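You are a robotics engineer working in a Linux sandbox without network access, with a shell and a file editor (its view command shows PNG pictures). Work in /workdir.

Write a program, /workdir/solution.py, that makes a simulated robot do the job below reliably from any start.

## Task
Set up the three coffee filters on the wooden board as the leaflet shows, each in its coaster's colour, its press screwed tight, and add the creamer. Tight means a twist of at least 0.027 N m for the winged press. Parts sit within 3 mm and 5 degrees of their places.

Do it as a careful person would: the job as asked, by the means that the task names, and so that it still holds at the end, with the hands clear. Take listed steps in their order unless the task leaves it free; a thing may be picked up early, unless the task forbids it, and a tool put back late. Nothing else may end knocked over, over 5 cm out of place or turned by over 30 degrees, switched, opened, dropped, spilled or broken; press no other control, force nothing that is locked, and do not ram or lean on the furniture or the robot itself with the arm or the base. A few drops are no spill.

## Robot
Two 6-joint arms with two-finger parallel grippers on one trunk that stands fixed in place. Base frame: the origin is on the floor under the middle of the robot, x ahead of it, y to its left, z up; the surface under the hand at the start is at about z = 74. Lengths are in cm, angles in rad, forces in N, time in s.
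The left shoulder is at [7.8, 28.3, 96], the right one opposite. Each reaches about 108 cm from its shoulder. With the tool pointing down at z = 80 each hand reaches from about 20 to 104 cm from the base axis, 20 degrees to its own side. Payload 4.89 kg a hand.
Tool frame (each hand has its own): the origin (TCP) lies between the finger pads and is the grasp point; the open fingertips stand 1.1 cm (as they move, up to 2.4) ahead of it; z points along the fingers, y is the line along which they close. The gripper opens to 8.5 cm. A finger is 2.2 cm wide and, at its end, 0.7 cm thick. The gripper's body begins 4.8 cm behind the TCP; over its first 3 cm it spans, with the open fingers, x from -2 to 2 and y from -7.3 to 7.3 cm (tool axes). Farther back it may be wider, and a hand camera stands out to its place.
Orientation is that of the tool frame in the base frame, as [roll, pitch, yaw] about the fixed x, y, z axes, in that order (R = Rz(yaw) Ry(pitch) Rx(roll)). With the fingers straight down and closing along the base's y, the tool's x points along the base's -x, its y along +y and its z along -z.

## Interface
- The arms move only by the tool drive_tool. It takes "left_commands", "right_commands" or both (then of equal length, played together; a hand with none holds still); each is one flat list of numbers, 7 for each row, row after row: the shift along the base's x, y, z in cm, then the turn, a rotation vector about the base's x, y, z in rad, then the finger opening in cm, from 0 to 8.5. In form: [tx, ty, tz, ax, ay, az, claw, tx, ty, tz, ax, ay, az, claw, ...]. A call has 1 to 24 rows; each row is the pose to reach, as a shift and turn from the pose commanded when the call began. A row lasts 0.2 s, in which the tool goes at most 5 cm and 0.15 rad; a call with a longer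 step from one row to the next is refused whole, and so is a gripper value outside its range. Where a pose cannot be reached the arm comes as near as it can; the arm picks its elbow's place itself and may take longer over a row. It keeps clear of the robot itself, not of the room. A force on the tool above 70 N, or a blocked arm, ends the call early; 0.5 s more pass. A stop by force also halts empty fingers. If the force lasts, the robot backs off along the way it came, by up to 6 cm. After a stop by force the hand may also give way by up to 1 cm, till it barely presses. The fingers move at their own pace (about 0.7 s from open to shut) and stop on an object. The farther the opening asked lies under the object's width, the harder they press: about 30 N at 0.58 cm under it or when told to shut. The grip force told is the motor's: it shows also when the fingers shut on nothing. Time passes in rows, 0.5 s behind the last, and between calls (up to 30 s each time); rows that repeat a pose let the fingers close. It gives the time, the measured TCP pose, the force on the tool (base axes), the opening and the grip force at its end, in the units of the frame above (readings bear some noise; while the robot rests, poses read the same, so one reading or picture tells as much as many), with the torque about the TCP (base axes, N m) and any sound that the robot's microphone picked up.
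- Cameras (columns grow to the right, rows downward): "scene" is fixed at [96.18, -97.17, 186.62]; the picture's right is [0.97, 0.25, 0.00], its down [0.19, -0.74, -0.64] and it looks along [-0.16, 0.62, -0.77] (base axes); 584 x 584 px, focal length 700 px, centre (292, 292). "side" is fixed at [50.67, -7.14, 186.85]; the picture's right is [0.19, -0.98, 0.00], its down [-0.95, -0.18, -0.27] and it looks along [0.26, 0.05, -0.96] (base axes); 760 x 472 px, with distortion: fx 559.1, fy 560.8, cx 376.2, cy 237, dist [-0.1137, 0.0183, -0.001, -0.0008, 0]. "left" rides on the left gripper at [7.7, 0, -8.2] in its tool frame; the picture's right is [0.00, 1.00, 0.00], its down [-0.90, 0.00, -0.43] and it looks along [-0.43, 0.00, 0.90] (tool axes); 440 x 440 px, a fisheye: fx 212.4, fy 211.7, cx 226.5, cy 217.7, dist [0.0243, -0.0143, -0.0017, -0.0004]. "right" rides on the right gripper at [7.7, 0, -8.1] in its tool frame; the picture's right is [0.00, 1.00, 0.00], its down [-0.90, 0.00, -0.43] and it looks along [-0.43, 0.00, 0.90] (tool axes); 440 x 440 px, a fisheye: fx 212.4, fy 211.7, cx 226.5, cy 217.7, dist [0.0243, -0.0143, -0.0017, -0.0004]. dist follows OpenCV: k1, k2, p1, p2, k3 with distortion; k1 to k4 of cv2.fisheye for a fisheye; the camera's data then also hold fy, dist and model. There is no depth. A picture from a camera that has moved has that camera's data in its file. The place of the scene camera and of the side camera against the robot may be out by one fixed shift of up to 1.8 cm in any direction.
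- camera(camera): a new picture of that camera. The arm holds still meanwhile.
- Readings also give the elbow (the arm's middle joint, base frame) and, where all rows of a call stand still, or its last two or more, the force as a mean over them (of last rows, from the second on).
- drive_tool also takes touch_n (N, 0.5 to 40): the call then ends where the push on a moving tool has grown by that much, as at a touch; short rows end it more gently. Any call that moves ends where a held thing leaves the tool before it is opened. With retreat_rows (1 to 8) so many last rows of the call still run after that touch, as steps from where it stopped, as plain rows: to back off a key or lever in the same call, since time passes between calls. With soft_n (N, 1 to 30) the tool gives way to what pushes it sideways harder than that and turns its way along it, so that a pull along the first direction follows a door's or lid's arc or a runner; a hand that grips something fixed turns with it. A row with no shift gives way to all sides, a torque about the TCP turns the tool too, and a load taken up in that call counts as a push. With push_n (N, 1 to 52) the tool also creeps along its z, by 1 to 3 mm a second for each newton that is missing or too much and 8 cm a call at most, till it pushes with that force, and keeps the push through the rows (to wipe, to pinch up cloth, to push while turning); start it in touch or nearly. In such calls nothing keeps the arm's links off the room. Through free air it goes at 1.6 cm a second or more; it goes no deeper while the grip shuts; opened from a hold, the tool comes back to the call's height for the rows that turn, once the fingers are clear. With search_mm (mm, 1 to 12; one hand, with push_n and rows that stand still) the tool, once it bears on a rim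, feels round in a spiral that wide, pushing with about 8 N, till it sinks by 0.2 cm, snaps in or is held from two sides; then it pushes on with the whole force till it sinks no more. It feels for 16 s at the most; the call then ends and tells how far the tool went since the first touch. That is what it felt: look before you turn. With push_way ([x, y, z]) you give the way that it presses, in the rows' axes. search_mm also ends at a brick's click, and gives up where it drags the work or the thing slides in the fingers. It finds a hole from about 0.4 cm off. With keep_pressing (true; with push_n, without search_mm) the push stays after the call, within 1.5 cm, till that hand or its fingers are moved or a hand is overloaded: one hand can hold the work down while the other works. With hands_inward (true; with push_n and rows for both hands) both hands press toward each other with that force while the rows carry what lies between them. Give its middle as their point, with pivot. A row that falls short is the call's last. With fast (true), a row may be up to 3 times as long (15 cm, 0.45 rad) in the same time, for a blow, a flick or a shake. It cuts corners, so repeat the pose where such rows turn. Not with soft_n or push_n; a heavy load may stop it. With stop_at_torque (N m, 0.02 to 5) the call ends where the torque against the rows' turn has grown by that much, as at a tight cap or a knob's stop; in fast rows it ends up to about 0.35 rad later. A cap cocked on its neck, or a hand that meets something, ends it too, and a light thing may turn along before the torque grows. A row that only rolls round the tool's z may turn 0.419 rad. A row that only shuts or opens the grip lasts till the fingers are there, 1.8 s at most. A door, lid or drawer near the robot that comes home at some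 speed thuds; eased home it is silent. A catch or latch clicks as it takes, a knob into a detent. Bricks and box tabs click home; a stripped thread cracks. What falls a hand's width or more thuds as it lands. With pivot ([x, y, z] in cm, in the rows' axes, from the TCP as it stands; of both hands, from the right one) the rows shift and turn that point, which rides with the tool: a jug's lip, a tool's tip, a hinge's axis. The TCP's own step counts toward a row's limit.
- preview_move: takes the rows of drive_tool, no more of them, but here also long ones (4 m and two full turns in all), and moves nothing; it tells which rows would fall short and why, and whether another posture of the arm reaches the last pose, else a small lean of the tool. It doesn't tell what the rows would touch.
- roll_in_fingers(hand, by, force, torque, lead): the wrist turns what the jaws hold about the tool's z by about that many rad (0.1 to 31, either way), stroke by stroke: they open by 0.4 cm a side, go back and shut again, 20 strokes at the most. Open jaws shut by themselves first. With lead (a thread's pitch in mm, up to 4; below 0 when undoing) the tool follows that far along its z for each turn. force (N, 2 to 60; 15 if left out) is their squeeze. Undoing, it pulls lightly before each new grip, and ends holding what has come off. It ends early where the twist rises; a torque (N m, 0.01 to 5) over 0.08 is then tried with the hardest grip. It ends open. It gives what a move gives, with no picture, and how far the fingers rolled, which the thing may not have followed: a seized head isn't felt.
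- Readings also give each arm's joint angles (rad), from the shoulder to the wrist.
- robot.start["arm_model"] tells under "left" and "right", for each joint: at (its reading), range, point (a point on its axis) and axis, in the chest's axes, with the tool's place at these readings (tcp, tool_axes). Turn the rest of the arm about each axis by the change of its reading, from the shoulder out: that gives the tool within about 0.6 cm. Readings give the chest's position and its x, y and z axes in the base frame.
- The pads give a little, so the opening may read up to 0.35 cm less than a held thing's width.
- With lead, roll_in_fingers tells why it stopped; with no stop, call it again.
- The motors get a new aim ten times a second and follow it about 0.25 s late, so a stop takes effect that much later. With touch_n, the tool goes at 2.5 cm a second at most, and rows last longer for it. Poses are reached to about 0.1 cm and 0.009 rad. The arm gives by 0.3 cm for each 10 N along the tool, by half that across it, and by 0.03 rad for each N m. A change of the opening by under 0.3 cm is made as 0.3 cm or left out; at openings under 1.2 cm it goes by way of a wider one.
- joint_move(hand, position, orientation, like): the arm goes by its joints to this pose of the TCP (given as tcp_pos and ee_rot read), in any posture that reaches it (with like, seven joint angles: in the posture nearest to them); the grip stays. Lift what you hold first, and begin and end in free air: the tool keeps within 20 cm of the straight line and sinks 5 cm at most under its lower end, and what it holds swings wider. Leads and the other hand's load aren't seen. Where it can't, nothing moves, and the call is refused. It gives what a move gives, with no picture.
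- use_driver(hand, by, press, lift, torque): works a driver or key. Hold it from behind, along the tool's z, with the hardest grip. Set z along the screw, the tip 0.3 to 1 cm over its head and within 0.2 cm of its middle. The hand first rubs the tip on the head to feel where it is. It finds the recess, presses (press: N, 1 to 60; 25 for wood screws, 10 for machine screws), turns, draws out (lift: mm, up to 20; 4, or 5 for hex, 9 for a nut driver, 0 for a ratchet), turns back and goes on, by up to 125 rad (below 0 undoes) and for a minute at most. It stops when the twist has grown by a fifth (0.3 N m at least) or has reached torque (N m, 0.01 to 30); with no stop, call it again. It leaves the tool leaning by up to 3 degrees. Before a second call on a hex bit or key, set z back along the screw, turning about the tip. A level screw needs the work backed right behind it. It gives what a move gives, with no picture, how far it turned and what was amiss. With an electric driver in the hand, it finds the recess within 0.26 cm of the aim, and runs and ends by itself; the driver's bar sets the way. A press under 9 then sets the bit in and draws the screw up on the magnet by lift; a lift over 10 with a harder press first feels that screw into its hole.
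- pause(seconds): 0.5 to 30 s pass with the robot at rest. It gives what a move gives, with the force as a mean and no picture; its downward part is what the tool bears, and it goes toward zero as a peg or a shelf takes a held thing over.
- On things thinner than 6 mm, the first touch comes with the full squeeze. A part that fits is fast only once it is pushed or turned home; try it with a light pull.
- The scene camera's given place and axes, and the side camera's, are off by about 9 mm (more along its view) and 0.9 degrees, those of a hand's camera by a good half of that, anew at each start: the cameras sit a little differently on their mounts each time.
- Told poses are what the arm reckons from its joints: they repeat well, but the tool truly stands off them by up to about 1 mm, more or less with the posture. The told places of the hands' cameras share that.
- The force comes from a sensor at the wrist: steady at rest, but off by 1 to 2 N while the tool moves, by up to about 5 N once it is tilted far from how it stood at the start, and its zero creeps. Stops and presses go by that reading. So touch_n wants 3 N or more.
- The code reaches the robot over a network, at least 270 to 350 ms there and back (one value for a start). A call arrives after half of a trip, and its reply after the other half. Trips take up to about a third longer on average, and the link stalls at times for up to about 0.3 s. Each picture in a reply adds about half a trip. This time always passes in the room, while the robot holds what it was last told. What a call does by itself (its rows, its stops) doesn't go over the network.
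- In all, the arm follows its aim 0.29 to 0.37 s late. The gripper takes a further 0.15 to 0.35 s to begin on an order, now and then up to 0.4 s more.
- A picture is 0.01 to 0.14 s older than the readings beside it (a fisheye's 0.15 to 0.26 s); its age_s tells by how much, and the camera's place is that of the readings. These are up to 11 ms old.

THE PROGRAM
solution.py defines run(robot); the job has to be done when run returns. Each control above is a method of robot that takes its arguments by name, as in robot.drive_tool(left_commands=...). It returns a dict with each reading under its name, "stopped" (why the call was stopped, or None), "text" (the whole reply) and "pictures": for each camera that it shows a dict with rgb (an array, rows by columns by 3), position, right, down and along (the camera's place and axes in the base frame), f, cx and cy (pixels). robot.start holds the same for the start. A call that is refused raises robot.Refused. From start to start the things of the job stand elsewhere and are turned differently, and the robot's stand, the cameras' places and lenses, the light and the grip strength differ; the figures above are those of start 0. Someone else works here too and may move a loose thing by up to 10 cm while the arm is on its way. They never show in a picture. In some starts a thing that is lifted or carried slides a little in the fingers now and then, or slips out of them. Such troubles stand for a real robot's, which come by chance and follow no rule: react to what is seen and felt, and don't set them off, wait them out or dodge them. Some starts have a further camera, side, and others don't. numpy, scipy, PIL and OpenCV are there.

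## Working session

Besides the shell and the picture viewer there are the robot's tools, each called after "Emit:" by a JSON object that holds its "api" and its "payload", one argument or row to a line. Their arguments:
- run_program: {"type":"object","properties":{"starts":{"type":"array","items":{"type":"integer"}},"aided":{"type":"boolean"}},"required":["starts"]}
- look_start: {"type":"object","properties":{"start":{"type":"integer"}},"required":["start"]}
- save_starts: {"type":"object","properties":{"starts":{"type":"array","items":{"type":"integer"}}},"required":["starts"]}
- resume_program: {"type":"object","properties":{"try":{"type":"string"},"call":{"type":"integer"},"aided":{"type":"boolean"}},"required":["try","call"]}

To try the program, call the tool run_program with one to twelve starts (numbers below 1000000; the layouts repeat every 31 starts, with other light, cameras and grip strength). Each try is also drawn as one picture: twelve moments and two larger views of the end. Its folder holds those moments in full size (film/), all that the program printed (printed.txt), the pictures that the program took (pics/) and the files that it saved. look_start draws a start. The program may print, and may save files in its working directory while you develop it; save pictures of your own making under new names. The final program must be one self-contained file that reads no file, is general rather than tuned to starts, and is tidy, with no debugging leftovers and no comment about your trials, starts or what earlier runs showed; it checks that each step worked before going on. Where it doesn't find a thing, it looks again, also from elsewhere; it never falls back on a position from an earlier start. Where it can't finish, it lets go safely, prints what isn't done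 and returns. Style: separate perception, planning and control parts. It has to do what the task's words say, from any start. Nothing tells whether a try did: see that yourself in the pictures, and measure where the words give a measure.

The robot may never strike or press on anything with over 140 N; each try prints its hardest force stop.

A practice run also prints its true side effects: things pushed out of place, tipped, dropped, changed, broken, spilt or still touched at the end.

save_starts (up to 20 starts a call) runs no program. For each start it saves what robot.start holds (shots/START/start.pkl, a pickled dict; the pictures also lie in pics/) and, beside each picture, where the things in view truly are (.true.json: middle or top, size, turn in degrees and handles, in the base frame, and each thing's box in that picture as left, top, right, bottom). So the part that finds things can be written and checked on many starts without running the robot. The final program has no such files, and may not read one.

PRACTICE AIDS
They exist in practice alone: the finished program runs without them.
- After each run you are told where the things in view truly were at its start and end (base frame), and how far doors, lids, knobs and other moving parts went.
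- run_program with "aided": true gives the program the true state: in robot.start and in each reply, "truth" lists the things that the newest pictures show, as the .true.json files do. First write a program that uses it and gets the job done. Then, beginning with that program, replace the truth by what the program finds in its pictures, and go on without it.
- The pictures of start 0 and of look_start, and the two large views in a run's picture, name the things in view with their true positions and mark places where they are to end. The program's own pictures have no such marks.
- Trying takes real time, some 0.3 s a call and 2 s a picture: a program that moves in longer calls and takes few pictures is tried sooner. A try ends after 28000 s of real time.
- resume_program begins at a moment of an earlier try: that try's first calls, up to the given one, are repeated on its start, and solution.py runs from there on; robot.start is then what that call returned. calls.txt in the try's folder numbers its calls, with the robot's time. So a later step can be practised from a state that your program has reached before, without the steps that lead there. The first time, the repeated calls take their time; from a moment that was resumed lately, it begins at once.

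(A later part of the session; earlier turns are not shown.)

```bash
cd /workdir && cat src/s2_planning.py
```

```text
from s0_model import *  # build: drop

# ============================================================================
# Planning
# ============================================================================

HEADINGS = np.arange(0, 360, 15) * DEG
LEANS = np.array([0, 15, -15, 25, -25, 35, -35, 42, -42, 49, -49, 56, -56, 63, -63]) * DEG
ROOMY = 2.0             # a gap from which more room is no better
TIGHT = 0.25            # the least gap that a pose may have
PAD_OVER_TABLE = 0.25
APPROACH = 7.0          # how far from a grip the hand looks, and withdraws to
HOVER = 1.2             # the gap over a rim before a part is lowered into it
CAMERA, CAMERA_AXIS = np.array([7.7, 0.0, -8.15]), np.array([-0.43, 0.0, 0.9])

OVER_KNOBS = (4.3, 5.5)
# Where a fallen part can be taken: from its foot or its top, the band as seen from there, its width.
FALLEN_HOLDS = {GLASS: [(False, GLASS.band, GLASS.width), (True, (4.8, 7.5), 5.25)],
                CREAMER: [(False, CREAMER.band, CREAMER.width)],
                PLATE: [(True, (1.25, 1.87), 4.8)],
                CUP: [(False, OVER_KNOBS, CUP.width), (True, (3.0, 5.5), CUP.width)],
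                LID: [(False, (-0.5, 0.85), 5.76)]}
# Tilts, in degrees, from which flat parts drop back onto their feet.
DROPS_UPRIGHT = {LID: (25, 42), PLATE: (56, 68)}

# A part in the hand: its frame is in the tool frame.
Load = namedtuple("Load", "part frame")
# A way to take a part. A "firm" one is good enough to set the part up with.
Grip = namedtuple("Grip", "frame width cost firm")
# Where a part goes: the spot, the ways it may lie there, how far it sinks, and the parts that bear it.
Goal = namedtuple("Goal", "spot rests sink bearers")
Transfer = namedtuple("Transfer", "side grip goal cost")


def opening_for(width):
    return min(8.5, width + 2.0)


def backed_off(frames, distance=APPROACH):
    """Tool frames withdrawn between straight up and straight back."""
    frames = np.array(frames)
    frames[..., :3, 3] += distance * unit(Z - frames[..., :3, 2])
    return frames


def lift_of(part):
    """The rise that frees a part from what it is on."""
    return shift(z=3.0 if part.on_table else 3.0 + part.kind.sink)


def over_table(frame, width):
    """The tool frame, raised as far as its pads need to stay off the table, and by how much."""
    pads = np.vstack([piece.centres for opening in (width, opening_for(width))
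                      for piece in hand_pieces(opening) if piece.radius == 0])
    rise = max(0.0, TABLE + PAD_OVER_TABLE - carry(frame, pads)[:, 2].min())
    return shift(z=rise) @ frame, rise


def band_grip(lean, band, width):
    """The tool frame, in a part's, that centres the pads on a band of it."""
    low, high = band
    frame = tool_frame(0, 0, 0, 0, lean)
    pad = carry(frame, np.array(list(itertools.product(
        np.linspace(-1.1, 1.1, 23), [0], fingertip(width) - np.linspace(0, 3.75, 38)))))
    lowest = pad[:, 2].min()
    middle = pad[pad[:, 2] <= lowest + high - low, 0].mean()
    return shift(-middle, 0, low - lowest) @ frame


def upright_grips(part):
    kind = part.kind
    for lean in LEANS:
        cost = (lean / (40 * DEG)) ** 2 * (2 if kind in (PLATE, LID) else 1) + 0.3 * (lean < 0)
        grip, over_knobs = (band_grip(lean, band, kind.width) for band in (kind.band, OVER_KNOBS))
        for angle in (0, np.pi) if kind is PRESS else HEADINGS:
            if kind is CUP and abs(wrap(angle, np.pi)) > 31 * DEG:
                yield Grip(part.frame @ turn(Z * angle) @ over_knobs, kind.width, cost + 1.5, True)
            else:
                yield Grip(part.frame @ turn(Z * angle) @ grip, kind.width, cost, True)


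def fallen_grips(part):
    """Across a part that lies on its side or upside down, with the fingers closing about level."""
    level = heading(part.frame[2, :2])
    angles = np.array([level + flip + aside * DEG for flip in (0, np.pi) for aside in (0, 15, -15)])
    for from_foot, band, width in FALLEN_HOLDS[part.kind]:
        end = shift(z=part.kind.height) @ turn(X * np.pi) if from_foot else UPRIGHT
        for lean in np.array([35, 42, 49, 56, 63, 70, 80, 90]) * DEG:
            for angle, way in itertools.product(angles if part.lying else HEADINGS, (1, -1)):
                grip = part.frame @ turn(Z * angle) @ end @ band_grip(way * lean, band, width)
                if grip[2, 2] < -np.cos(66 * DEG) and over_table(grip, width)[1] == 0:
                    yield Grip(grip, width, 8 * grip[2, 1] ** 2, False)


def lying_press_grips(part):
    """By the wing, to set it up; else by the stem, the disc or its two ends, to turn it round."""
    frame = part.frame
    if abs(frame[2, 0]) > 0.9:
        wing = frame if frame[2, 0] < 0 else frame @ turn(Z * np.pi)
        for lean, flip in itertools.product(np.array([42, 48, 54, 60, 64, 75, 88]) * DEG, (0, np.pi)):
            grip = wing @ band_grip(lean, PRESS.band, PRESS.width) @ turn(Z * flip)
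            yield Grip(over_table(grip, PRESS.width)[0], PRESS.width, 0.3 * abs(lean / (54 * DEG) - 1), lean < 65 * DEG)
    level = shift(*frame[:3, 3]) @ turn(Z * heading(frame[:, 2])) @ turn(Y * (tilt_of(frame) - 90 * DEG))
    holds = [(2.6, 0.96, 0, range(-60, 21, 10), (0, 15, -15, 28, -28), 0.5, 0.6),
             (0.1, 4.3, 0, range(10, 61, 10), (0, 15, -15), 0.4, 2.0),
             (2.6, 5.2, 90, range(-60, 61, 10), (0,), 1.2, 2.0)]
    for along, width, across, leans, rolls, slack, cost in holds:
        for lean, roll, flip in itertools.product(leans, rolls, (0, np.pi)):
            grip = (level @ shift(x=along) @ tool_frame(0, 0, 0, across * DEG, lean * DEG, roll * DEG)
                    @ shift(z=1.0 - fingertip(width)) @ turn(Z * flip))
            grip, rise = over_table(grip, width)
            if rise <= slack:
                yield Grip(grip, width, cost + (roll / 20) ** 2 + (lean / 60) ** 2, False)


def grips_for(part):
    if part.upright:
        return list(upright_grips(part))
    return list(lying_press_grips(part) if part.kind is PRESS else fallen_grips(part))


def ways_to_lay(part):
    """Groups of rests in which a part is better placed for what comes next, the best first.

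    Let go at a slight tilt, it drops onto its foot. One that cannot be righted in one go is laid
    on its side with its top towards the robot.
    """
    kind, towards_robot = part.kind, range(135, 226, 15)
    if part.upright:
        return [all_round(UPRIGHT)]
    laid = all_round(turn(-Z * part.bearing) @ resting(kind, shift(*-part.frame[:3, 3]) @ part.frame), towards_robot)
    if kind is PRESS:
        return [laid] if abs(part.frame[2, 0]) > 0.9 else [all_round(UPRIGHT), laid]
    rolls = range(0, 360, 15)
    ways = [all_round(UPRIGHT)] + [[rest for roll in rolls for rest in all_round(tipped(kind, tilt, roll))]
                                   for tilt in DROPS_UPRIGHT.get(kind, ())]
    if part.lying:
        return ways + [laid]
    return ways + [[rest for roll in rolls for rest in all_round(tipped(kind, 90, roll), towards_robot)]]


def densify(poses, step=1.5, angle=0.08):
    pieces = [poses[:1]]
    for a, b in zip(poses, poses[1:]):
        count = max(np.linalg.norm(b[:3] - a[:3]) / step, np.linalg.norm(b[3:] - a[3:]) / angle)
        pieces.append(np.linspace(a, b, int(count) + 2)[1:])
    return np.vstack(pieces)


def travel(a, b):
    """How long the way between poses is, in cm, a turn counted as the hand's time for it."""
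    change = b - a
    return np.maximum(np.linalg.norm(change[..., :3], axis=-1), 30 * np.linalg.norm(change[..., 3:], axis=-1))


def crowding(gaps):
    return (np.maximum(ROOMY - gaps, 0) / ROOMY) ** 2


def body_spheres(side, frames, width):
    """Centres (per frame) and radii of the spheres of a hand and its arm; which are fingers; joint margins."""
    pieces = hand_pieces(width)
    counts = [len(piece.centres) for piece in pieces]
    margin, _, arm = ARMS[side].solve(frames)
    centres = np.concatenate([carry(frames, np.vstack([piece.centres for piece in pieces])), arm], axis=1)
    radii = np.append(np.repeat([piece.radius for piece in pieces], counts), Arm.RADII)
    fingers = np.append(np.repeat([piece.finger for piece in pieces], counts), np.zeros(len(Arm.RADII), bool))
    return centres, radii, fingers, margin


class Planner:
    """Chooses hands, grips, viewpoints and ways that keep clear of everything known."""

    def __init__(self, world):
        self.world = world
        self.wary = False   # whether to stay above anything that may stand on the table unknown
        self.random = np.random.default_rng(0)

    def park(self, side):
        sign = ARMS[side].sign
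        return tool_frame(42, 25 * sign, 103, 0)

    def fixed_gaps(self, centres):
        """Distances of points from the walls, the railing and the leaflet."""
        world = self.world
        local = carry(inverse(world.board), centres)
        x, y, z = np.moveaxis(local, -1, 0)
        wall = np.where(x > TABLE_SPAN[0][0] - 15, TABLE_SPAN[1][1] - 1.0 - y, np.inf)
        railing = np.maximum(y - RAILING_Y - 1.0, z - RAILING_TOP - 1.0)
        leaflet, spare = (world.leaflet, 0.5) if world.leaflet is not None else (world.board @ shift(x=25), 6.0)
        x, y, z = np.moveaxis(carry(inverse(leaflet), centres), -1, 0)
        face = (z - 1.0) * np.sin(LEAFLET_LEAN) - x * np.cos(LEAFLET_LEAN)
        beyond = np.maximum([np.maximum(face, -1.0 - x), np.abs(y) - LEAFLET_WIDTH / 2,
                             z - 1.0 - LEAFLET_LENGTH * np.cos(LEAFLET_LEAN)], 0)
        sheet = np.linalg.norm(beyond, axis=0) - spare
        return np.min([wall, railing, sheet, TABLE_SPAN[0][1] - 1.0 - local[..., 0]], axis=0)

    def floor_gaps(self, centres, wary):
        """Distances of points from the table (if wary, from what may stand on it) and from the board."""
        local = carry(inverse(self.world.board), centres)
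        low, high = np.transpose(BOARD_SPAN)
        outside = np.linalg.norm(np.maximum(np.maximum(low - local[..., :2], local[..., :2] - high), 0), axis=-1)
        height = local[..., 2] - (GLASS.height + 1.0 if wary else 0.0)
        return height, np.hypot(outside, np.maximum(local[..., 2] - BOARD_HEIGHT - COASTER_HEIGHT, 0))

    def gaps(self, side, frames, width, load=None, touch=None, other=None, slack=0.0):
        """The least gap of arm, hand and load at each tool frame; negative where it cannot go.

        touch: for poses in contact, the parts that fingers and load may meet; they may then
        come down to the table too. other: the other hand's frame, if it is not parked.
        """
        centres, radii, near, margin = body_spheres(side, frames, width)
        result = np.full(len(frames), -10.0)
        usable = margin >= -slack
        if not usable.any():
            return result
        frames, centres = frames[usable], centres[usable]
        hand_end = len(radii) - len(Arm.RADII)
        own = self.between(centres[:, hand_end - 5:hand_end], radii[hand_end - 5:hand_end],
                           centres[:, hand_end:hand_end + Arm.WRIST], Arm.RADII[:Arm.WRIST])
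        opposite = SIDES[1 - SIDES.index(side)]
        their, their_radii = body_spheres(opposite, (self.park(opposite) if other is None else other)[None], 8.5)[:2]
        large, their_large = radii > 0.8, their_radii > 0.8
        mutual = self.between(centres[:, large], radii[large], their[:, their_large], their_radii[their_large]) - 3.0
        if load is not None:
            points = carry(frames @ load.frame, load.part.kind.corners[::2])
            centres = np.concatenate([centres, points], axis=1)
            radii = np.append(radii, np.zeros(points.shape[1]))
            near = np.append(near, np.ones(points.shape[1], bool))
        table, board = self.floor_gaps(centres, self.wary)
        if touch is not None:
            table[:, near] = np.where(table[:, near] - radii[near] > -0.2, np.inf, -1.0)
            board[:, len(their_radii):] = np.inf
        gap = np.min([self.fixed_gaps(centres), table, board], axis=0) - radii
        for part in self.world.parts:
            if load is not None and part is load.part:
                continue
            close = np.abs(centres - part.middle).max(-1) < radii + 8.5
            if touch is not None and part in touch:
                close &= ~near
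            points, sizes = centres[close], np.broadcast_to(radii, close.shape)[close]
            for x, y, radius, bottom, top in part.cylinders() if len(points) else ():
                out = np.hypot(points[:, 0] - x, points[:, 1] - y) - radius
                up = np.maximum(points[:, 2] - top, bottom - points[:, 2])
                distance = np.hypot(np.maximum(out, 0), np.maximum(up, 0)) + np.minimum(np.maximum(out, up), 0)
                gap[close] = np.minimum(gap[close], distance - sizes)
        result[usable] = np.min([gap.min(1), own, mutual], axis=0)
        return result

    @staticmethod
    def between(centres, radii, others, other_radii):
        distance = np.linalg.norm(centres[:, :, None] - others[:, None], axis=-1)
        return (distance - radii[:, None] - other_radii).min((1, 2))

    def stroke_costs(self, side, starts, ends, width, load=None, touch=None):
        """How crowded and stretched straight moves without a turn are; infinite where they cannot be made."""
        least = np.full(len(starts), np.inf)
        for share in (0.0, 1.0, 0.33, 0.67):
            open_ = least > TIGHT
            if open_.any():
                frames = starts[open_] + share * (ends[open_] - starts[open_])
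                least[open_] = np.minimum(least[open_], self.gaps(side, frames, width, load, touch))
        margin = np.minimum(ARMS[side].solve(starts)[0], ARMS[side].solve(ends)[0])
        return np.where(least > TIGHT, 5 * crowding(least) + np.maximum(1 - margin / 0.25, 0), np.inf)

    def route(self, side, start, goal, width, load=None, other=None):
        """Poses to pass through from one tool frame to another in free air, or None.

        A hand that starts too near to something has to get away from it and stay away.
        """
        a, b = ARMS[side].poses(np.array([start, goal]))
        up = np.eye(6)[2]
        rises = (0, 3, 7, 12, 18)
        ways = [np.array([a, a + first * up, b + last * up, b]) for first in rises for last in rises]
        best, best_cost = None, np.inf
        for _ in range(4):
            for way in sorted(ways, key=lambda way: travel(way[:-1], way[1:]).sum()):
                length = travel(way[:-1], way[1:]).sum()
                if length >= best_cost:
                    break
                gaps = self.gaps(side, tool_frames(densify(way)), width, load, other=other, slack=0.07)
                cost = length + 25 * crowding(gaps).sum()
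                needed = np.clip(np.maximum.accumulate(gaps) - 0.15, -9.0, TIGHT - 0.1)
                if (gaps >= needed).all() and cost < best_cost:
                    best, best_cost = way, cost
            if best is not None:
                return best
            ways = [self.detour(side, a, b) for _ in range(25)]
        return None

    def detour(self, side, a, b):
        """A way with a random bend towards the free air in front of the robot."""
        via = a + self.random.uniform() * (b - a)
        via[:3] += self.random.uniform(0, 1) * (np.array([58, 12 * ARMS[side].sign, 102]) - via[:3])
        via[:3] += self.random.normal(0, 5, 3)
        first, last = self.random.choice([0, 3, 7, 12], 2)
        return np.array([a, a + first * np.eye(6)[2], via, b + last * np.eye(6)[2], b])

    def retreat(self, side, start, width):
        """The roomiest of the tool frames that lie a straight withdrawal away."""
        ends = np.array([backed_off(start), shift(z=APPROACH) @ start, start @ shift(z=-APPROACH)])
        return ends[np.minimum(self.gaps(side, ends, width, slack=0.07), ROOMY).argmax()]

    def viewpoints(self, side, point, distance, start, slant=0.0, direction=None):
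        """Tool frames whose camera has the point in clear view from that far, the best first.

        slant: the wished angle of the view from the vertical; direction: its wished heading.
        """
        sight = np.array([-np.sin(14 * DEG), 0, np.cos(14 * DEG)])
        frames = tool_frames(np.array([(0, 0, 0, angle, lean, 0) for angle in HEADINGS
                                       for lean in np.arange(-50, 51, 10) * DEG]))
        frames[:, :3, 3] = point - carry(frames, (CAMERA + distance * sight)[None])[:, 0]
        looks = frames[:, :3, :3] @ sight
        poses = ARMS[side].poses(frames)
        cost = (np.abs(np.arccos(-looks[:, 2]) - slant) / (15 * DEG)
                + travel(ARMS[side].poses(start[None]), poses) / 40)
        if direction is not None:
            cost += np.abs(wrap(poses[:, 3] - direction)) / (15 * DEG)
        gaps = self.gaps(side, frames, 8.5)
        cost = np.where(gaps > 1.5, cost + 3 * crowding(gaps / 2), np.inf)
        return [frames[i] for i in np.argsort(cost) if np.isfinite(cost[i])]

    def placings(self, side, load, width, goal, start):
        """Costs and tool frames for putting a held part down at a goal, the best first."""
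        frames = goal.spot @ np.array(goal.rests) @ inverse(load.frame)
        frames = frames[(frames[:, 2, 2] < -np.cos(72 * DEG)) & (np.abs(frames[:, 2, 1]) < 0.55)]
        if not len(frames):
            return []
        cost = (self.stroke_costs(side, frames, shift(z=goal.sink + HOVER) @ frames, width, load, goal.bearers)
                + self.stroke_costs(side, frames, backed_off(frames), opening_for(width), None,
                                    (*goal.bearers, load.part)))
        poses = ARMS[side].poses(frames)
        cost += travel(ARMS[side].poses(start[None]), poses) / 80 + (poses[:, 4] / (80 * DEG)) ** 2
        return [(cost[i], frames[i]) for i in np.argsort(cost) if np.isfinite(cost[i])]

    def pickings(self, side, part, grips):
        """Costs of taking a part with each of the grips, the best first."""
        options, touch = [], (part, *self.world.below(part))
        for width in {grip.width for grip in grips}:
            alike = [grip for grip in grips if grip.width == width]
            frames = np.array([grip.frame for grip in alike])
            cost = self.stroke_costs(side, frames, backed_off(frames), opening_for(width), None, touch)
            fit = np.isfinite(cost)
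            if fit.any():
                cost[fit] += self.stroke_costs(side, frames[fit], lift_of(part) @ frames[fit], width, None, touch)
            twist = np.abs(ARMS[side].poses(frames)[:, 3]) / 5
            options += [(c + t + grip.cost, grip) for c, t, grip in zip(cost, twist, alike) if np.isfinite(c)]
        return sorted(options, key=lambda option: option[0])

    def transfer(self, part, goals, busy=None, firm=True):
        """The best hand and grip for taking a part to one of the goals, or None.

        busy: the hand that is out already, and so a little better to use.
        """
        grips = [grip for grip in grips_for(part) if grip.firm or not firm]
        options = sorted(((cost + 0.4 * (side != busy), side, grip) for side in SIDES
                          for cost, grip in self.pickings(side, part, grips)), key=lambda option: option[0])
        found = []
        for cost, side, grip in options[:80]:
            if found and cost + 0.5 > min(transfer.cost for transfer, _ in found):
                break
            load = Load(part, inverse(grip.frame) @ part.frame)
            for goal in goals:
                found += [(Transfer(side, grip, goal, cost + more), frame)
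                          for more, frame in self.placings(side, load, grip.width, goal, grip.frame)[:1]]
        for transfer, frame in sorted(found, key=lambda entry: entry[0].cost)[:4]:
            side, grip = transfer.side, transfer.grip
            load = Load(part, inverse(grip.frame) @ part.frame)
            hover = shift(z=transfer.goal.sink + HOVER) @ frame
            if self.route(side, lift_of(part) @ grip.frame, hover, grip.width, load) is not None:
                return transfer
        return None

    def free_spots(self, part):
        """Clear places on the table in front of the board, nearest to the part first."""
        spots = []
        for x, y in itertools.product((-20, -14), range(-36, 31, 6)):
            spot = self.world.board @ shift(x, y)
            room = min((np.linalg.norm(other.middle[:2] - spot[:2, 3]) - other.kind.radius
                        for other in self.world.parts if other is not part), default=99.0)
            if room > part.kind.radius + 3.0:
                spots.append((np.linalg.norm(spot[:2, 3] - part.middle[:2]) + abs(y) - 3 * min(room, 12), spot))
        return [spot for _, spot in sorted(spots, key=lambda entry: entry[0])]

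    def sight_of(self, side, hover, width, load, rim):
        """A tool frame near the hover from which the camera sees a rim past the held part."""
        offsets = np.vstack([circle(radius, up, 12) for radius in (4, 6.5, 9) for up in (1.5, 4, 7)])
        frames = np.array([shift(*offset) @ hover for offset in offsets])
        pieces = hand_pieces(width)[:-3]
        held = carry(load.frame, load.part.kind.corners[::2])
        centres = np.vstack([piece.centres for piece in pieces] + [held, (held + held.mean(0)) / 2])
        radii = np.concatenate([np.full(len(piece.centres), piece.radius) for piece in pieces] + [np.zeros(2 * len(held))])
        reach = np.linalg.norm(centres - CAMERA, axis=1)
        rays = carry(inverse(frames), rim) - CAMERA
        hidden = (unit(rays) @ unit(centres - CAMERA).T > np.sqrt(1 - ((radii + 0.8) / reach) ** 2)).any(-1)
        seen = (~hidden & (unit(rays) @ CAMERA_AXIS > np.cos(47 * DEG))).mean(1)
        way = carry(frames, CAMERA[None])[:, 0] - rim.mean(0)
        slant = np.arccos(unit(way)[:, 2])
        gaps = self.gaps(side, frames, width, load)
        cost = (8 * (1 - seen) + (slant / (40 * DEG)) ** 2 + np.linalg.norm(way, axis=1) / 10
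                + np.linalg.norm(offsets, axis=1) / 10 + 3 * crowding(gaps))
        return frames[np.where(gaps > 0.6, cost, np.inf).argmin()] if gaps.max() > 0.6 else hover

    def staging(self, part, busy):
        """A transfer to a free spot in front, from where the part is easier to set up; or None."""
        spots = self.free_spots(part)
        for rests, some in itertools.product(ways_to_lay(part), (spots[:3], spots[3:9])):
            transfer = self.transfer(part, [Goal(spot, rests, 0.0, ()) for spot in some], busy, firm=False)
            if transfer:
                return transfer
        return None

    def way_out(self, side, load, width, start):
        """A goal at which the hand can put down what it holds, if need be just as it holds it; or None."""
        part = load.part
        as_held = all_round(resting(part.kind, shift(*-part.frame[:3, 3]) @ part.frame))
        ways = [all_round(UPRIGHT)] + ([all_round(tipped(PRESS, 101.5, roll)) for roll in (0, 180)] * (part.kind is PRESS))
        for rests, spot in itertools.product(ways + [as_held], self.free_spots(part)):
            goal = Goal(spot, rests, 0.0, ())
            if self.placings(side, load, width, goal, start):
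                return goal
        return None

    def screwing(self, top, bearers, busy):
        """The hand that can turn farthest about the vertical over a point, and the headings that it may have."""
        options = []
        for side in SIDES:
            poses = ARMS[side].poses(np.array([tool_frame(*top, angle) for angle in np.arange(0, 360, 5) * DEG]))
            poses = poses[np.argsort(poses[:, 3])]
            frames = tool_frames(poses)
            cost = self.stroke_costs(side, frames, shift(z=3.0) @ frames, 2.0, None, bearers)
            for usable, run in itertools.groupby(range(len(poses)), key=lambda index: np.isfinite(cost[index])):
                run = list(run)
                span = poses[run[0], 3], poses[run[-1], 3]
                if usable and span[1] - span[0] > 200 * DEG:
                    options.append((np.median(cost[run]) - (span[1] - span[0]) + 0.2 * (side != busy), side, span))
        if not options:
            raise Trouble("no hand can turn the press")
        return min(options)[1:]
```

```bash
cd /workdir && cat src/s3_control.py src/s9_debug.py; cat dev/tr.sh dev/v.py
```

```text
from s2_planning import *  # build: drop

# ============================================================================
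# Control
# ============================================================================

ROW_SHIFT, ROW_TURN, MOST_ROWS = 4.5, 0.13, 23


class Slipped(Trouble):
    """The fingers no longer hold the part."""


class Rig:
    """The robot's hands and hand cameras, with a check after every move."""

    def __init__(self, robot):
        self.robot, self.state = robot, robot.start
        self.opening = {side: min(8.5, self.width(side)) for side in SIDES}
        self.held = dict.fromkeys(SIDES)

    def frame(self, side):
        frame = shift(*self.state[f"{side}_tcp_pos"])
        frame[:3, :3] = Rotation.from_euler("xyz", self.state[f"{side}_ee_rot"]).as_matrix()
        return frame

    def width(self, side):
        return self.state[f"{side}_grip_width"]

    def force(self, side):
        return np.array(self.state[f"{side}_force"])

    def twist(self, side):
        return self.state[f"{side}_torque"][2]

    def photograph(self, side):
        return self.robot.camera(camera=side)["pictures"][side]

    def drive(self, side, frames, **options):
        """One call through the tool frames. Tells whether it ended at a touch or a twist asked for."""
        start = self.frame(side)
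        frames = np.array(frames)
        rows = np.column_stack([frames[:, :3, 3] - start[:3, 3],
                                Rotation.from_matrix(frames[:, :3, :3] @ start[:3, :3].T).as_rotvec(),
                                np.full(len(frames), self.opening[side])])
        try:
            self.state = self.robot.drive_tool(**{f"{side}_commands": rows.ravel().tolist()}, **options)
        except self.robot.Refused as refusal:
            raise Trouble(f"a move was refused: {refusal}") from refusal
        stopped = self.state["stopped"] or ""
        if self.held[side] is not None and ("left the tool" in stopped or not self.holds(side)):
            self.held[side] = None
            raise Slipped("it slipped out of the fingers")
        if stopped and "as was asked" not in stopped:
            raise Trouble(stopped)
        return bool(stopped)

    def holds(self, side):
        return self.state[f"{side}_grip_force"] > 8 and self.width(side) > self.opening[side] + 0.25

    def follow(self, side, poses, pace=1.0):
        """Goes through the poses in free air, easing in and out of each leg."""
        calls = [[]]
        for a, b in zip(poses, poses[1:]):
            steps = max(np.linalg.norm(b[:3] - a[:3]) / ROW_SHIFT, np.linalg.norm(b[3:] - a[3:]) / ROW_TURN) / pace
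            if steps < 0.01:
                continue
            legs = np.linspace(a, b, int(steps / (MOST_ROWS - 4)) + 2)
            count = int(steps / (len(legs) - 1)) + 3
            speeds = np.minimum(np.minimum(np.arange(count), np.arange(count)[::-1]) * 0.4 + 0.35, 1)
            while speeds.max() / speeds.sum() * steps / (len(legs) - 1) > 1:
                speeds = np.insert(speeds, count // 2, 1.0)
            for first, last in zip(legs, legs[1:]):
                if len(calls[-1]) + len(speeds) > MOST_ROWS:
                    calls.append([])
                calls[-1] += list(first + np.cumsum(speeds)[:, None] / speeds.sum() * (last - first))
        for rows in filter(None, calls):
            self.drive(side, tool_frames(np.array(rows + rows[-1:])))
            error = inverse(tool_frames(rows[-1])[0]) @ self.frame(side)
            if np.linalg.norm(error[:3, 3]) > 0.8 or Rotation.from_matrix(error[:3, :3]).magnitude() > 4 * DEG:
                raise Trouble("the arm fell short of a pose")

    def shift_to(self, side, goal, pace=0.6):
        """A straight move in free air."""
        self.follow(side, ARMS[side].poses(np.array([self.frame(side), goal])), pace)

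    def feel_to(self, side, goal, step=0.45, touch=4.0):
        """A slow straight move that ends at a touch. Tells whether it did."""
        a, b = ARMS[side].poses(np.array([self.frame(side), goal]))
        rows = densify(np.array([a, b]), step, 0.03)[1:]
        for first in range(0, len(rows), MOST_ROWS):
            if self.drive(side, tool_frames(rows[first:first + MOST_ROWS]), touch_n=touch):
                return True
        return False

    def open_to(self, side, opening):
        self.held[side] = None
        if abs(opening - self.opening[side]) > 0.01:
            self.opening[side] = opening
            self.drive(side, [self.frame(side)])

    def close_on(self, side, width):
        """Shuts the fingers on something that thick, or raises."""
        self.open_to(side, max(0.0, width - 0.8))
        if not self.holds(side) or abs(self.width(side) - width) > 0.5:
            found = self.width(side)
            self.open_to(side, opening_for(max(width, found)))
            raise Trouble(f"the fingers shut to {found:.1f} cm, not to {width:.1f} cm")
        self.held[side] = width

    def spin(self, side, angle, rise=0.0, **options):
        """Turns the upright tool about its axis, after a rise if one is given."""
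        start = shift(z=rise) @ self.frame(side)
        turns = [start @ turn(-Z * share) for share in np.linspace(0, angle, int(abs(angle) / 0.36) + 2)[1:]]
        self.drive(side, [start] * (3 if rise else 0) + turns + turns[-1:], **options)


class Winder:
    """Turns an upright wing clockwise, and takes hold of it anew when the wrist runs out of travel."""

    OPENING, RISE = 1.8, 2.8

    def __init__(self, rig, side, point, span, wing):
        """point: where the TCP holds the wing; span: the headings open to the tool; wing: the wing's heading."""
        self.rig, self.side, self.point = rig, side, point
        self.low, self.high = span
        self.angle = self.high - (self.high - wing) % np.pi
        self.idle_twist = 0.0

    def frame(self, rise=0.0):
        return shift(z=rise) @ tool_frame(*self.point, self.angle)

    def take_hold(self):
        self.rig.shift_to(self.side, self.frame(1.7))
        if self.rig.feel_to(self.side, self.frame(), 0.35):
            raise Trouble("the fingers did not get round the wing")
        self.idle_twist = self.rig.twist(self.side)
        self.rig.close_on(self.side, PRESS.width)

    def let_go(self, back=0.0):
        self.rig.open_to(self.side, self.OPENING)
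        self.rig.spin(self.side, back, self.RISE)
        self.angle += back

    def wind(self, amount, push):
        """Turns the wing while pushing it down. Returns the twist, in N m, that it met at the end."""
        while amount > 0.01:
            if self.angle - amount < self.low and self.angle + np.pi <= self.high:
                self.let_go(np.pi)
                self.take_hold()
            stroke = min(amount, self.angle - self.low, np.pi)
            self.rig.spin(self.side, -stroke, push_n=push)
            self.angle, amount = self.angle - stroke, amount - stroke
        return self.rig.twist(self.side) - self.idle_twist
from s4_job import *  # build: drop
import pickle as _pickle, time as _time, sys as _sys, traceback as _tb
_run, _look, _photo, _drive = run, Job.look, Rig.photograph, Rig.drive
_LOG = []
_KIND = {"glass": GLASS, "plate": PLATE, "cup": CUP, "lid": LID, "creamer": CREAMER, "press": PRESS}
_STATE = dict(calls=0, rig=None)


def _note(*words):
    rig = _STATE["rig"]
    with open("trace.txt", "a") as f:
        print(f"[{_STATE['calls']:4d} {rig.state['time_s'] if rig else 0:7.1f}]", *words, file=f)


def _where(depth=2):
    names, frame = [], _sys._getframe(depth)
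    while frame and len(names) < 4:
        if not frame.f_code.co_name.startswith("_"):
            names.append(frame.f_code.co_name)
        frame = frame.f_back
    return "<".join(names)


def _photograph(self, side):
    reply = self.robot.camera(camera=side)
    _STATE["calls"] += 1
    self.last_truth = reply.get("truth")
    self.last_data = reply["pictures"][side]
    return self.last_data


def _logged_drive(self, side, frames, **options):
    _STATE["rig"] = self
    _STATE["calls"] += 1
    if _STATE["calls"] > 1000:
        raise RuntimeError("too many calls")
    try:
        return _drive(self, side, frames, **options)
    finally:
        pose = ARMS[side].poses(self.frame(side)[None])[0]
        _note(side[0].upper(), len(frames), options or "", pose[:3].round(2), (pose[3:] / DEG).round(0), "w", self.opening[side].__round__(2), self.width(side),
              self.state[f"{side}_grip_force"], "F", self.force(side), "Tz", self.twist(side), (self.state["stopped"] or "")[:30],
              [l for l in self.state["text"].splitlines() if any(w in l for w in ("sound", "heard", "thud", "crack", "click", "microphone"))] or "", _where())


def _true_of(part, truth):
    best = None
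    for t in truth or []:
        words = t["name"].split()
        if _KIND.get(words[-1]) is part.kind and part.colour in (words[0], "grey"):
            d = np.array(t["centre"]) - part.middle
            if best is None or np.linalg.norm(d) < np.linalg.norm(best[0]):
                best = (d, t)
    return best


def _versus(label, part, truth):
    best = _true_of(part, truth)
    if best:
        _note("   TRUTH", label, part, "true-believed", best[0].round(2), "true", best[1]["centre"], "tilt", best[1]["tilt"], "/", round(tilt_of(part.frame) / DEG, 1),
              "yaw", best[1]["yaw"], "/", round(heading(part.frame[:, 0]) / DEG))


def _logged_look(self, side):
    picture = _look(self, side)
    record = dict(side=side, data=dict(self.rig.last_data), truth=self.rig.last_truth, mount=self.mounts[side],
                  frames={s: self.rig.frame(s) for s in SIDES}, widths={s: self.rig.width(s) for s in SIDES},
                  board=self.world.board, time=self.rig.state["time_s"], index=len(_LOG), where=_where(), colours=self.world.colours,
                  parts=[(p.kind.name, p.colour, p.frame, p.placed) for p in self.world.parts], leaflet=self.world.leaflet,
                  load=None if self.loads[side] is None else (self.loads[side].part.kind.name, self.loads[side].frame))
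    _note("LOOK", len(_LOG), side, _where())
    _LOG.append(None)
    with open("log.pkl", "ab") as f:
        _pickle.dump(record, f)
    return picture


_measure, _regrip, _fit_on_stack, _print = Job.measure_load, Job.regrip, fit_on_stack, print


def _logged_measure(self, side, picture):
    before = self.loads[side].frame
    result = _measure(self, side, picture)
    change = self.loads[side].frame @ inverse(before)
    _note("   LOAD moved", (self.loads[side].frame - before)[:3, 3].round(2), (Rotation.from_matrix(change[:3, :3]).as_rotvec() / DEG).round(1))
    _versus("load", self.loads[side].part, self.rig.last_truth)
    return result


def _logged_regrip(self, picture, part, tool, limit):
    try:
        return _regrip(self, picture, part, tool, limit)
    finally:
        _versus("regrip", part, self.rig.last_truth)


def fit_on_stack(picture, part, others, **options):
    frame, fit = _fit_on_stack(picture, part, others, **options)
    _note("   STACK", part, options, (frame - part.frame)[:3, 3].round(2), "support", round(fit.support, 2))
    _versus("stack", Part(part.kind, part.colour, frame), _STATE["rig"].last_truth)
    return frame, fit


_knobs, _fit_in_cup = Job.knobs, fit_in_cup


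def _logged_knobs(self, side, cup):
    result = _knobs(self, side, cup)
    _versus("knobs", cup, self.rig.last_truth)
    _versus("knobs", [s for s in self.stacks.values() if cup in s][0][3], self.rig.last_truth)
    return result


def fit_in_cup(picture, press, cup):
    frame, fit = _fit_in_cup(picture, press, cup)
    _note("   INCUP", frame[:3, 3].round(2), "support", round(fit.support, 2), fit.count)
    _versus("incup", Part(PRESS, "grey", frame), _STATE["rig"].last_truth)
    return frame, fit


Job.knobs = _logged_knobs


def print(*words, **options):
    if options or not str(words[0]).startswith(("done:", "SCREW")):
        _print(*words, **options)
    if not options:
        _note("PRINT", *words)


Rig.photograph, Rig.drive, Job.look, Job.measure_load, Job.regrip = _photograph, _logged_drive, _logged_look, _logged_measure, _logged_regrip


def run(robot):
    np.set_printoptions(suppress=True, linewidth=200)
    try:
        _run(robot)
    except Exception:
        print(_tb.format_exc())
    print("cpu", round(_time.process_time(), 1), "sim", _STATE["rig"].state["time_s"])
#!/bin/bash
# tr.sh run pattern nth before after
f=/workdir/runs/$1/trace.txt; n=$(grep -n "$2" $f | sed -n "${3:-1}p" | cut -d: -f1)
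sed -n "$((n-${4:-20})),$((n+${5:-3}))p" $f | sed -e 's/follow<//; s/<do<run//; s/<attempt<work//; s/<set_up<attempt//; s/stopped in row/STOP/; s/true-believed/t-b/; s/  */ /g' | cut -c1-${W:-170}
from logs import *
import os
def show(run,idx,kind=None,size=440,full=True):
    L=load(run); ims=[]
    for i in idx:
        r=L[i]; p=pic(r); w=world_of(r); im=bright(p.rgb).copy()
        outline(im,p.clear,(255,0,255))
        for q in w.parts:
            if np.linalg.norm(q.middle-p.eye)<28: draw_part(im,p,q)
        cv2.putText(im,f'{i} {r["where"][:30]}',(4,14),0,.45,(255,255,0),1)
        ims.append(im)
    return ims
if __name__=='__main__':
    ims=[]
    for a in sys.argv[1:]:
        run,idx=a.split(':'); ims+=show(run,[int(i) for i in idx.split(',')])
    if os.path.exists('/workdir/tmp/a.png'): os.remove('/workdir/tmp/a.png')
    grid(ims,min(3,len(ims)))
```

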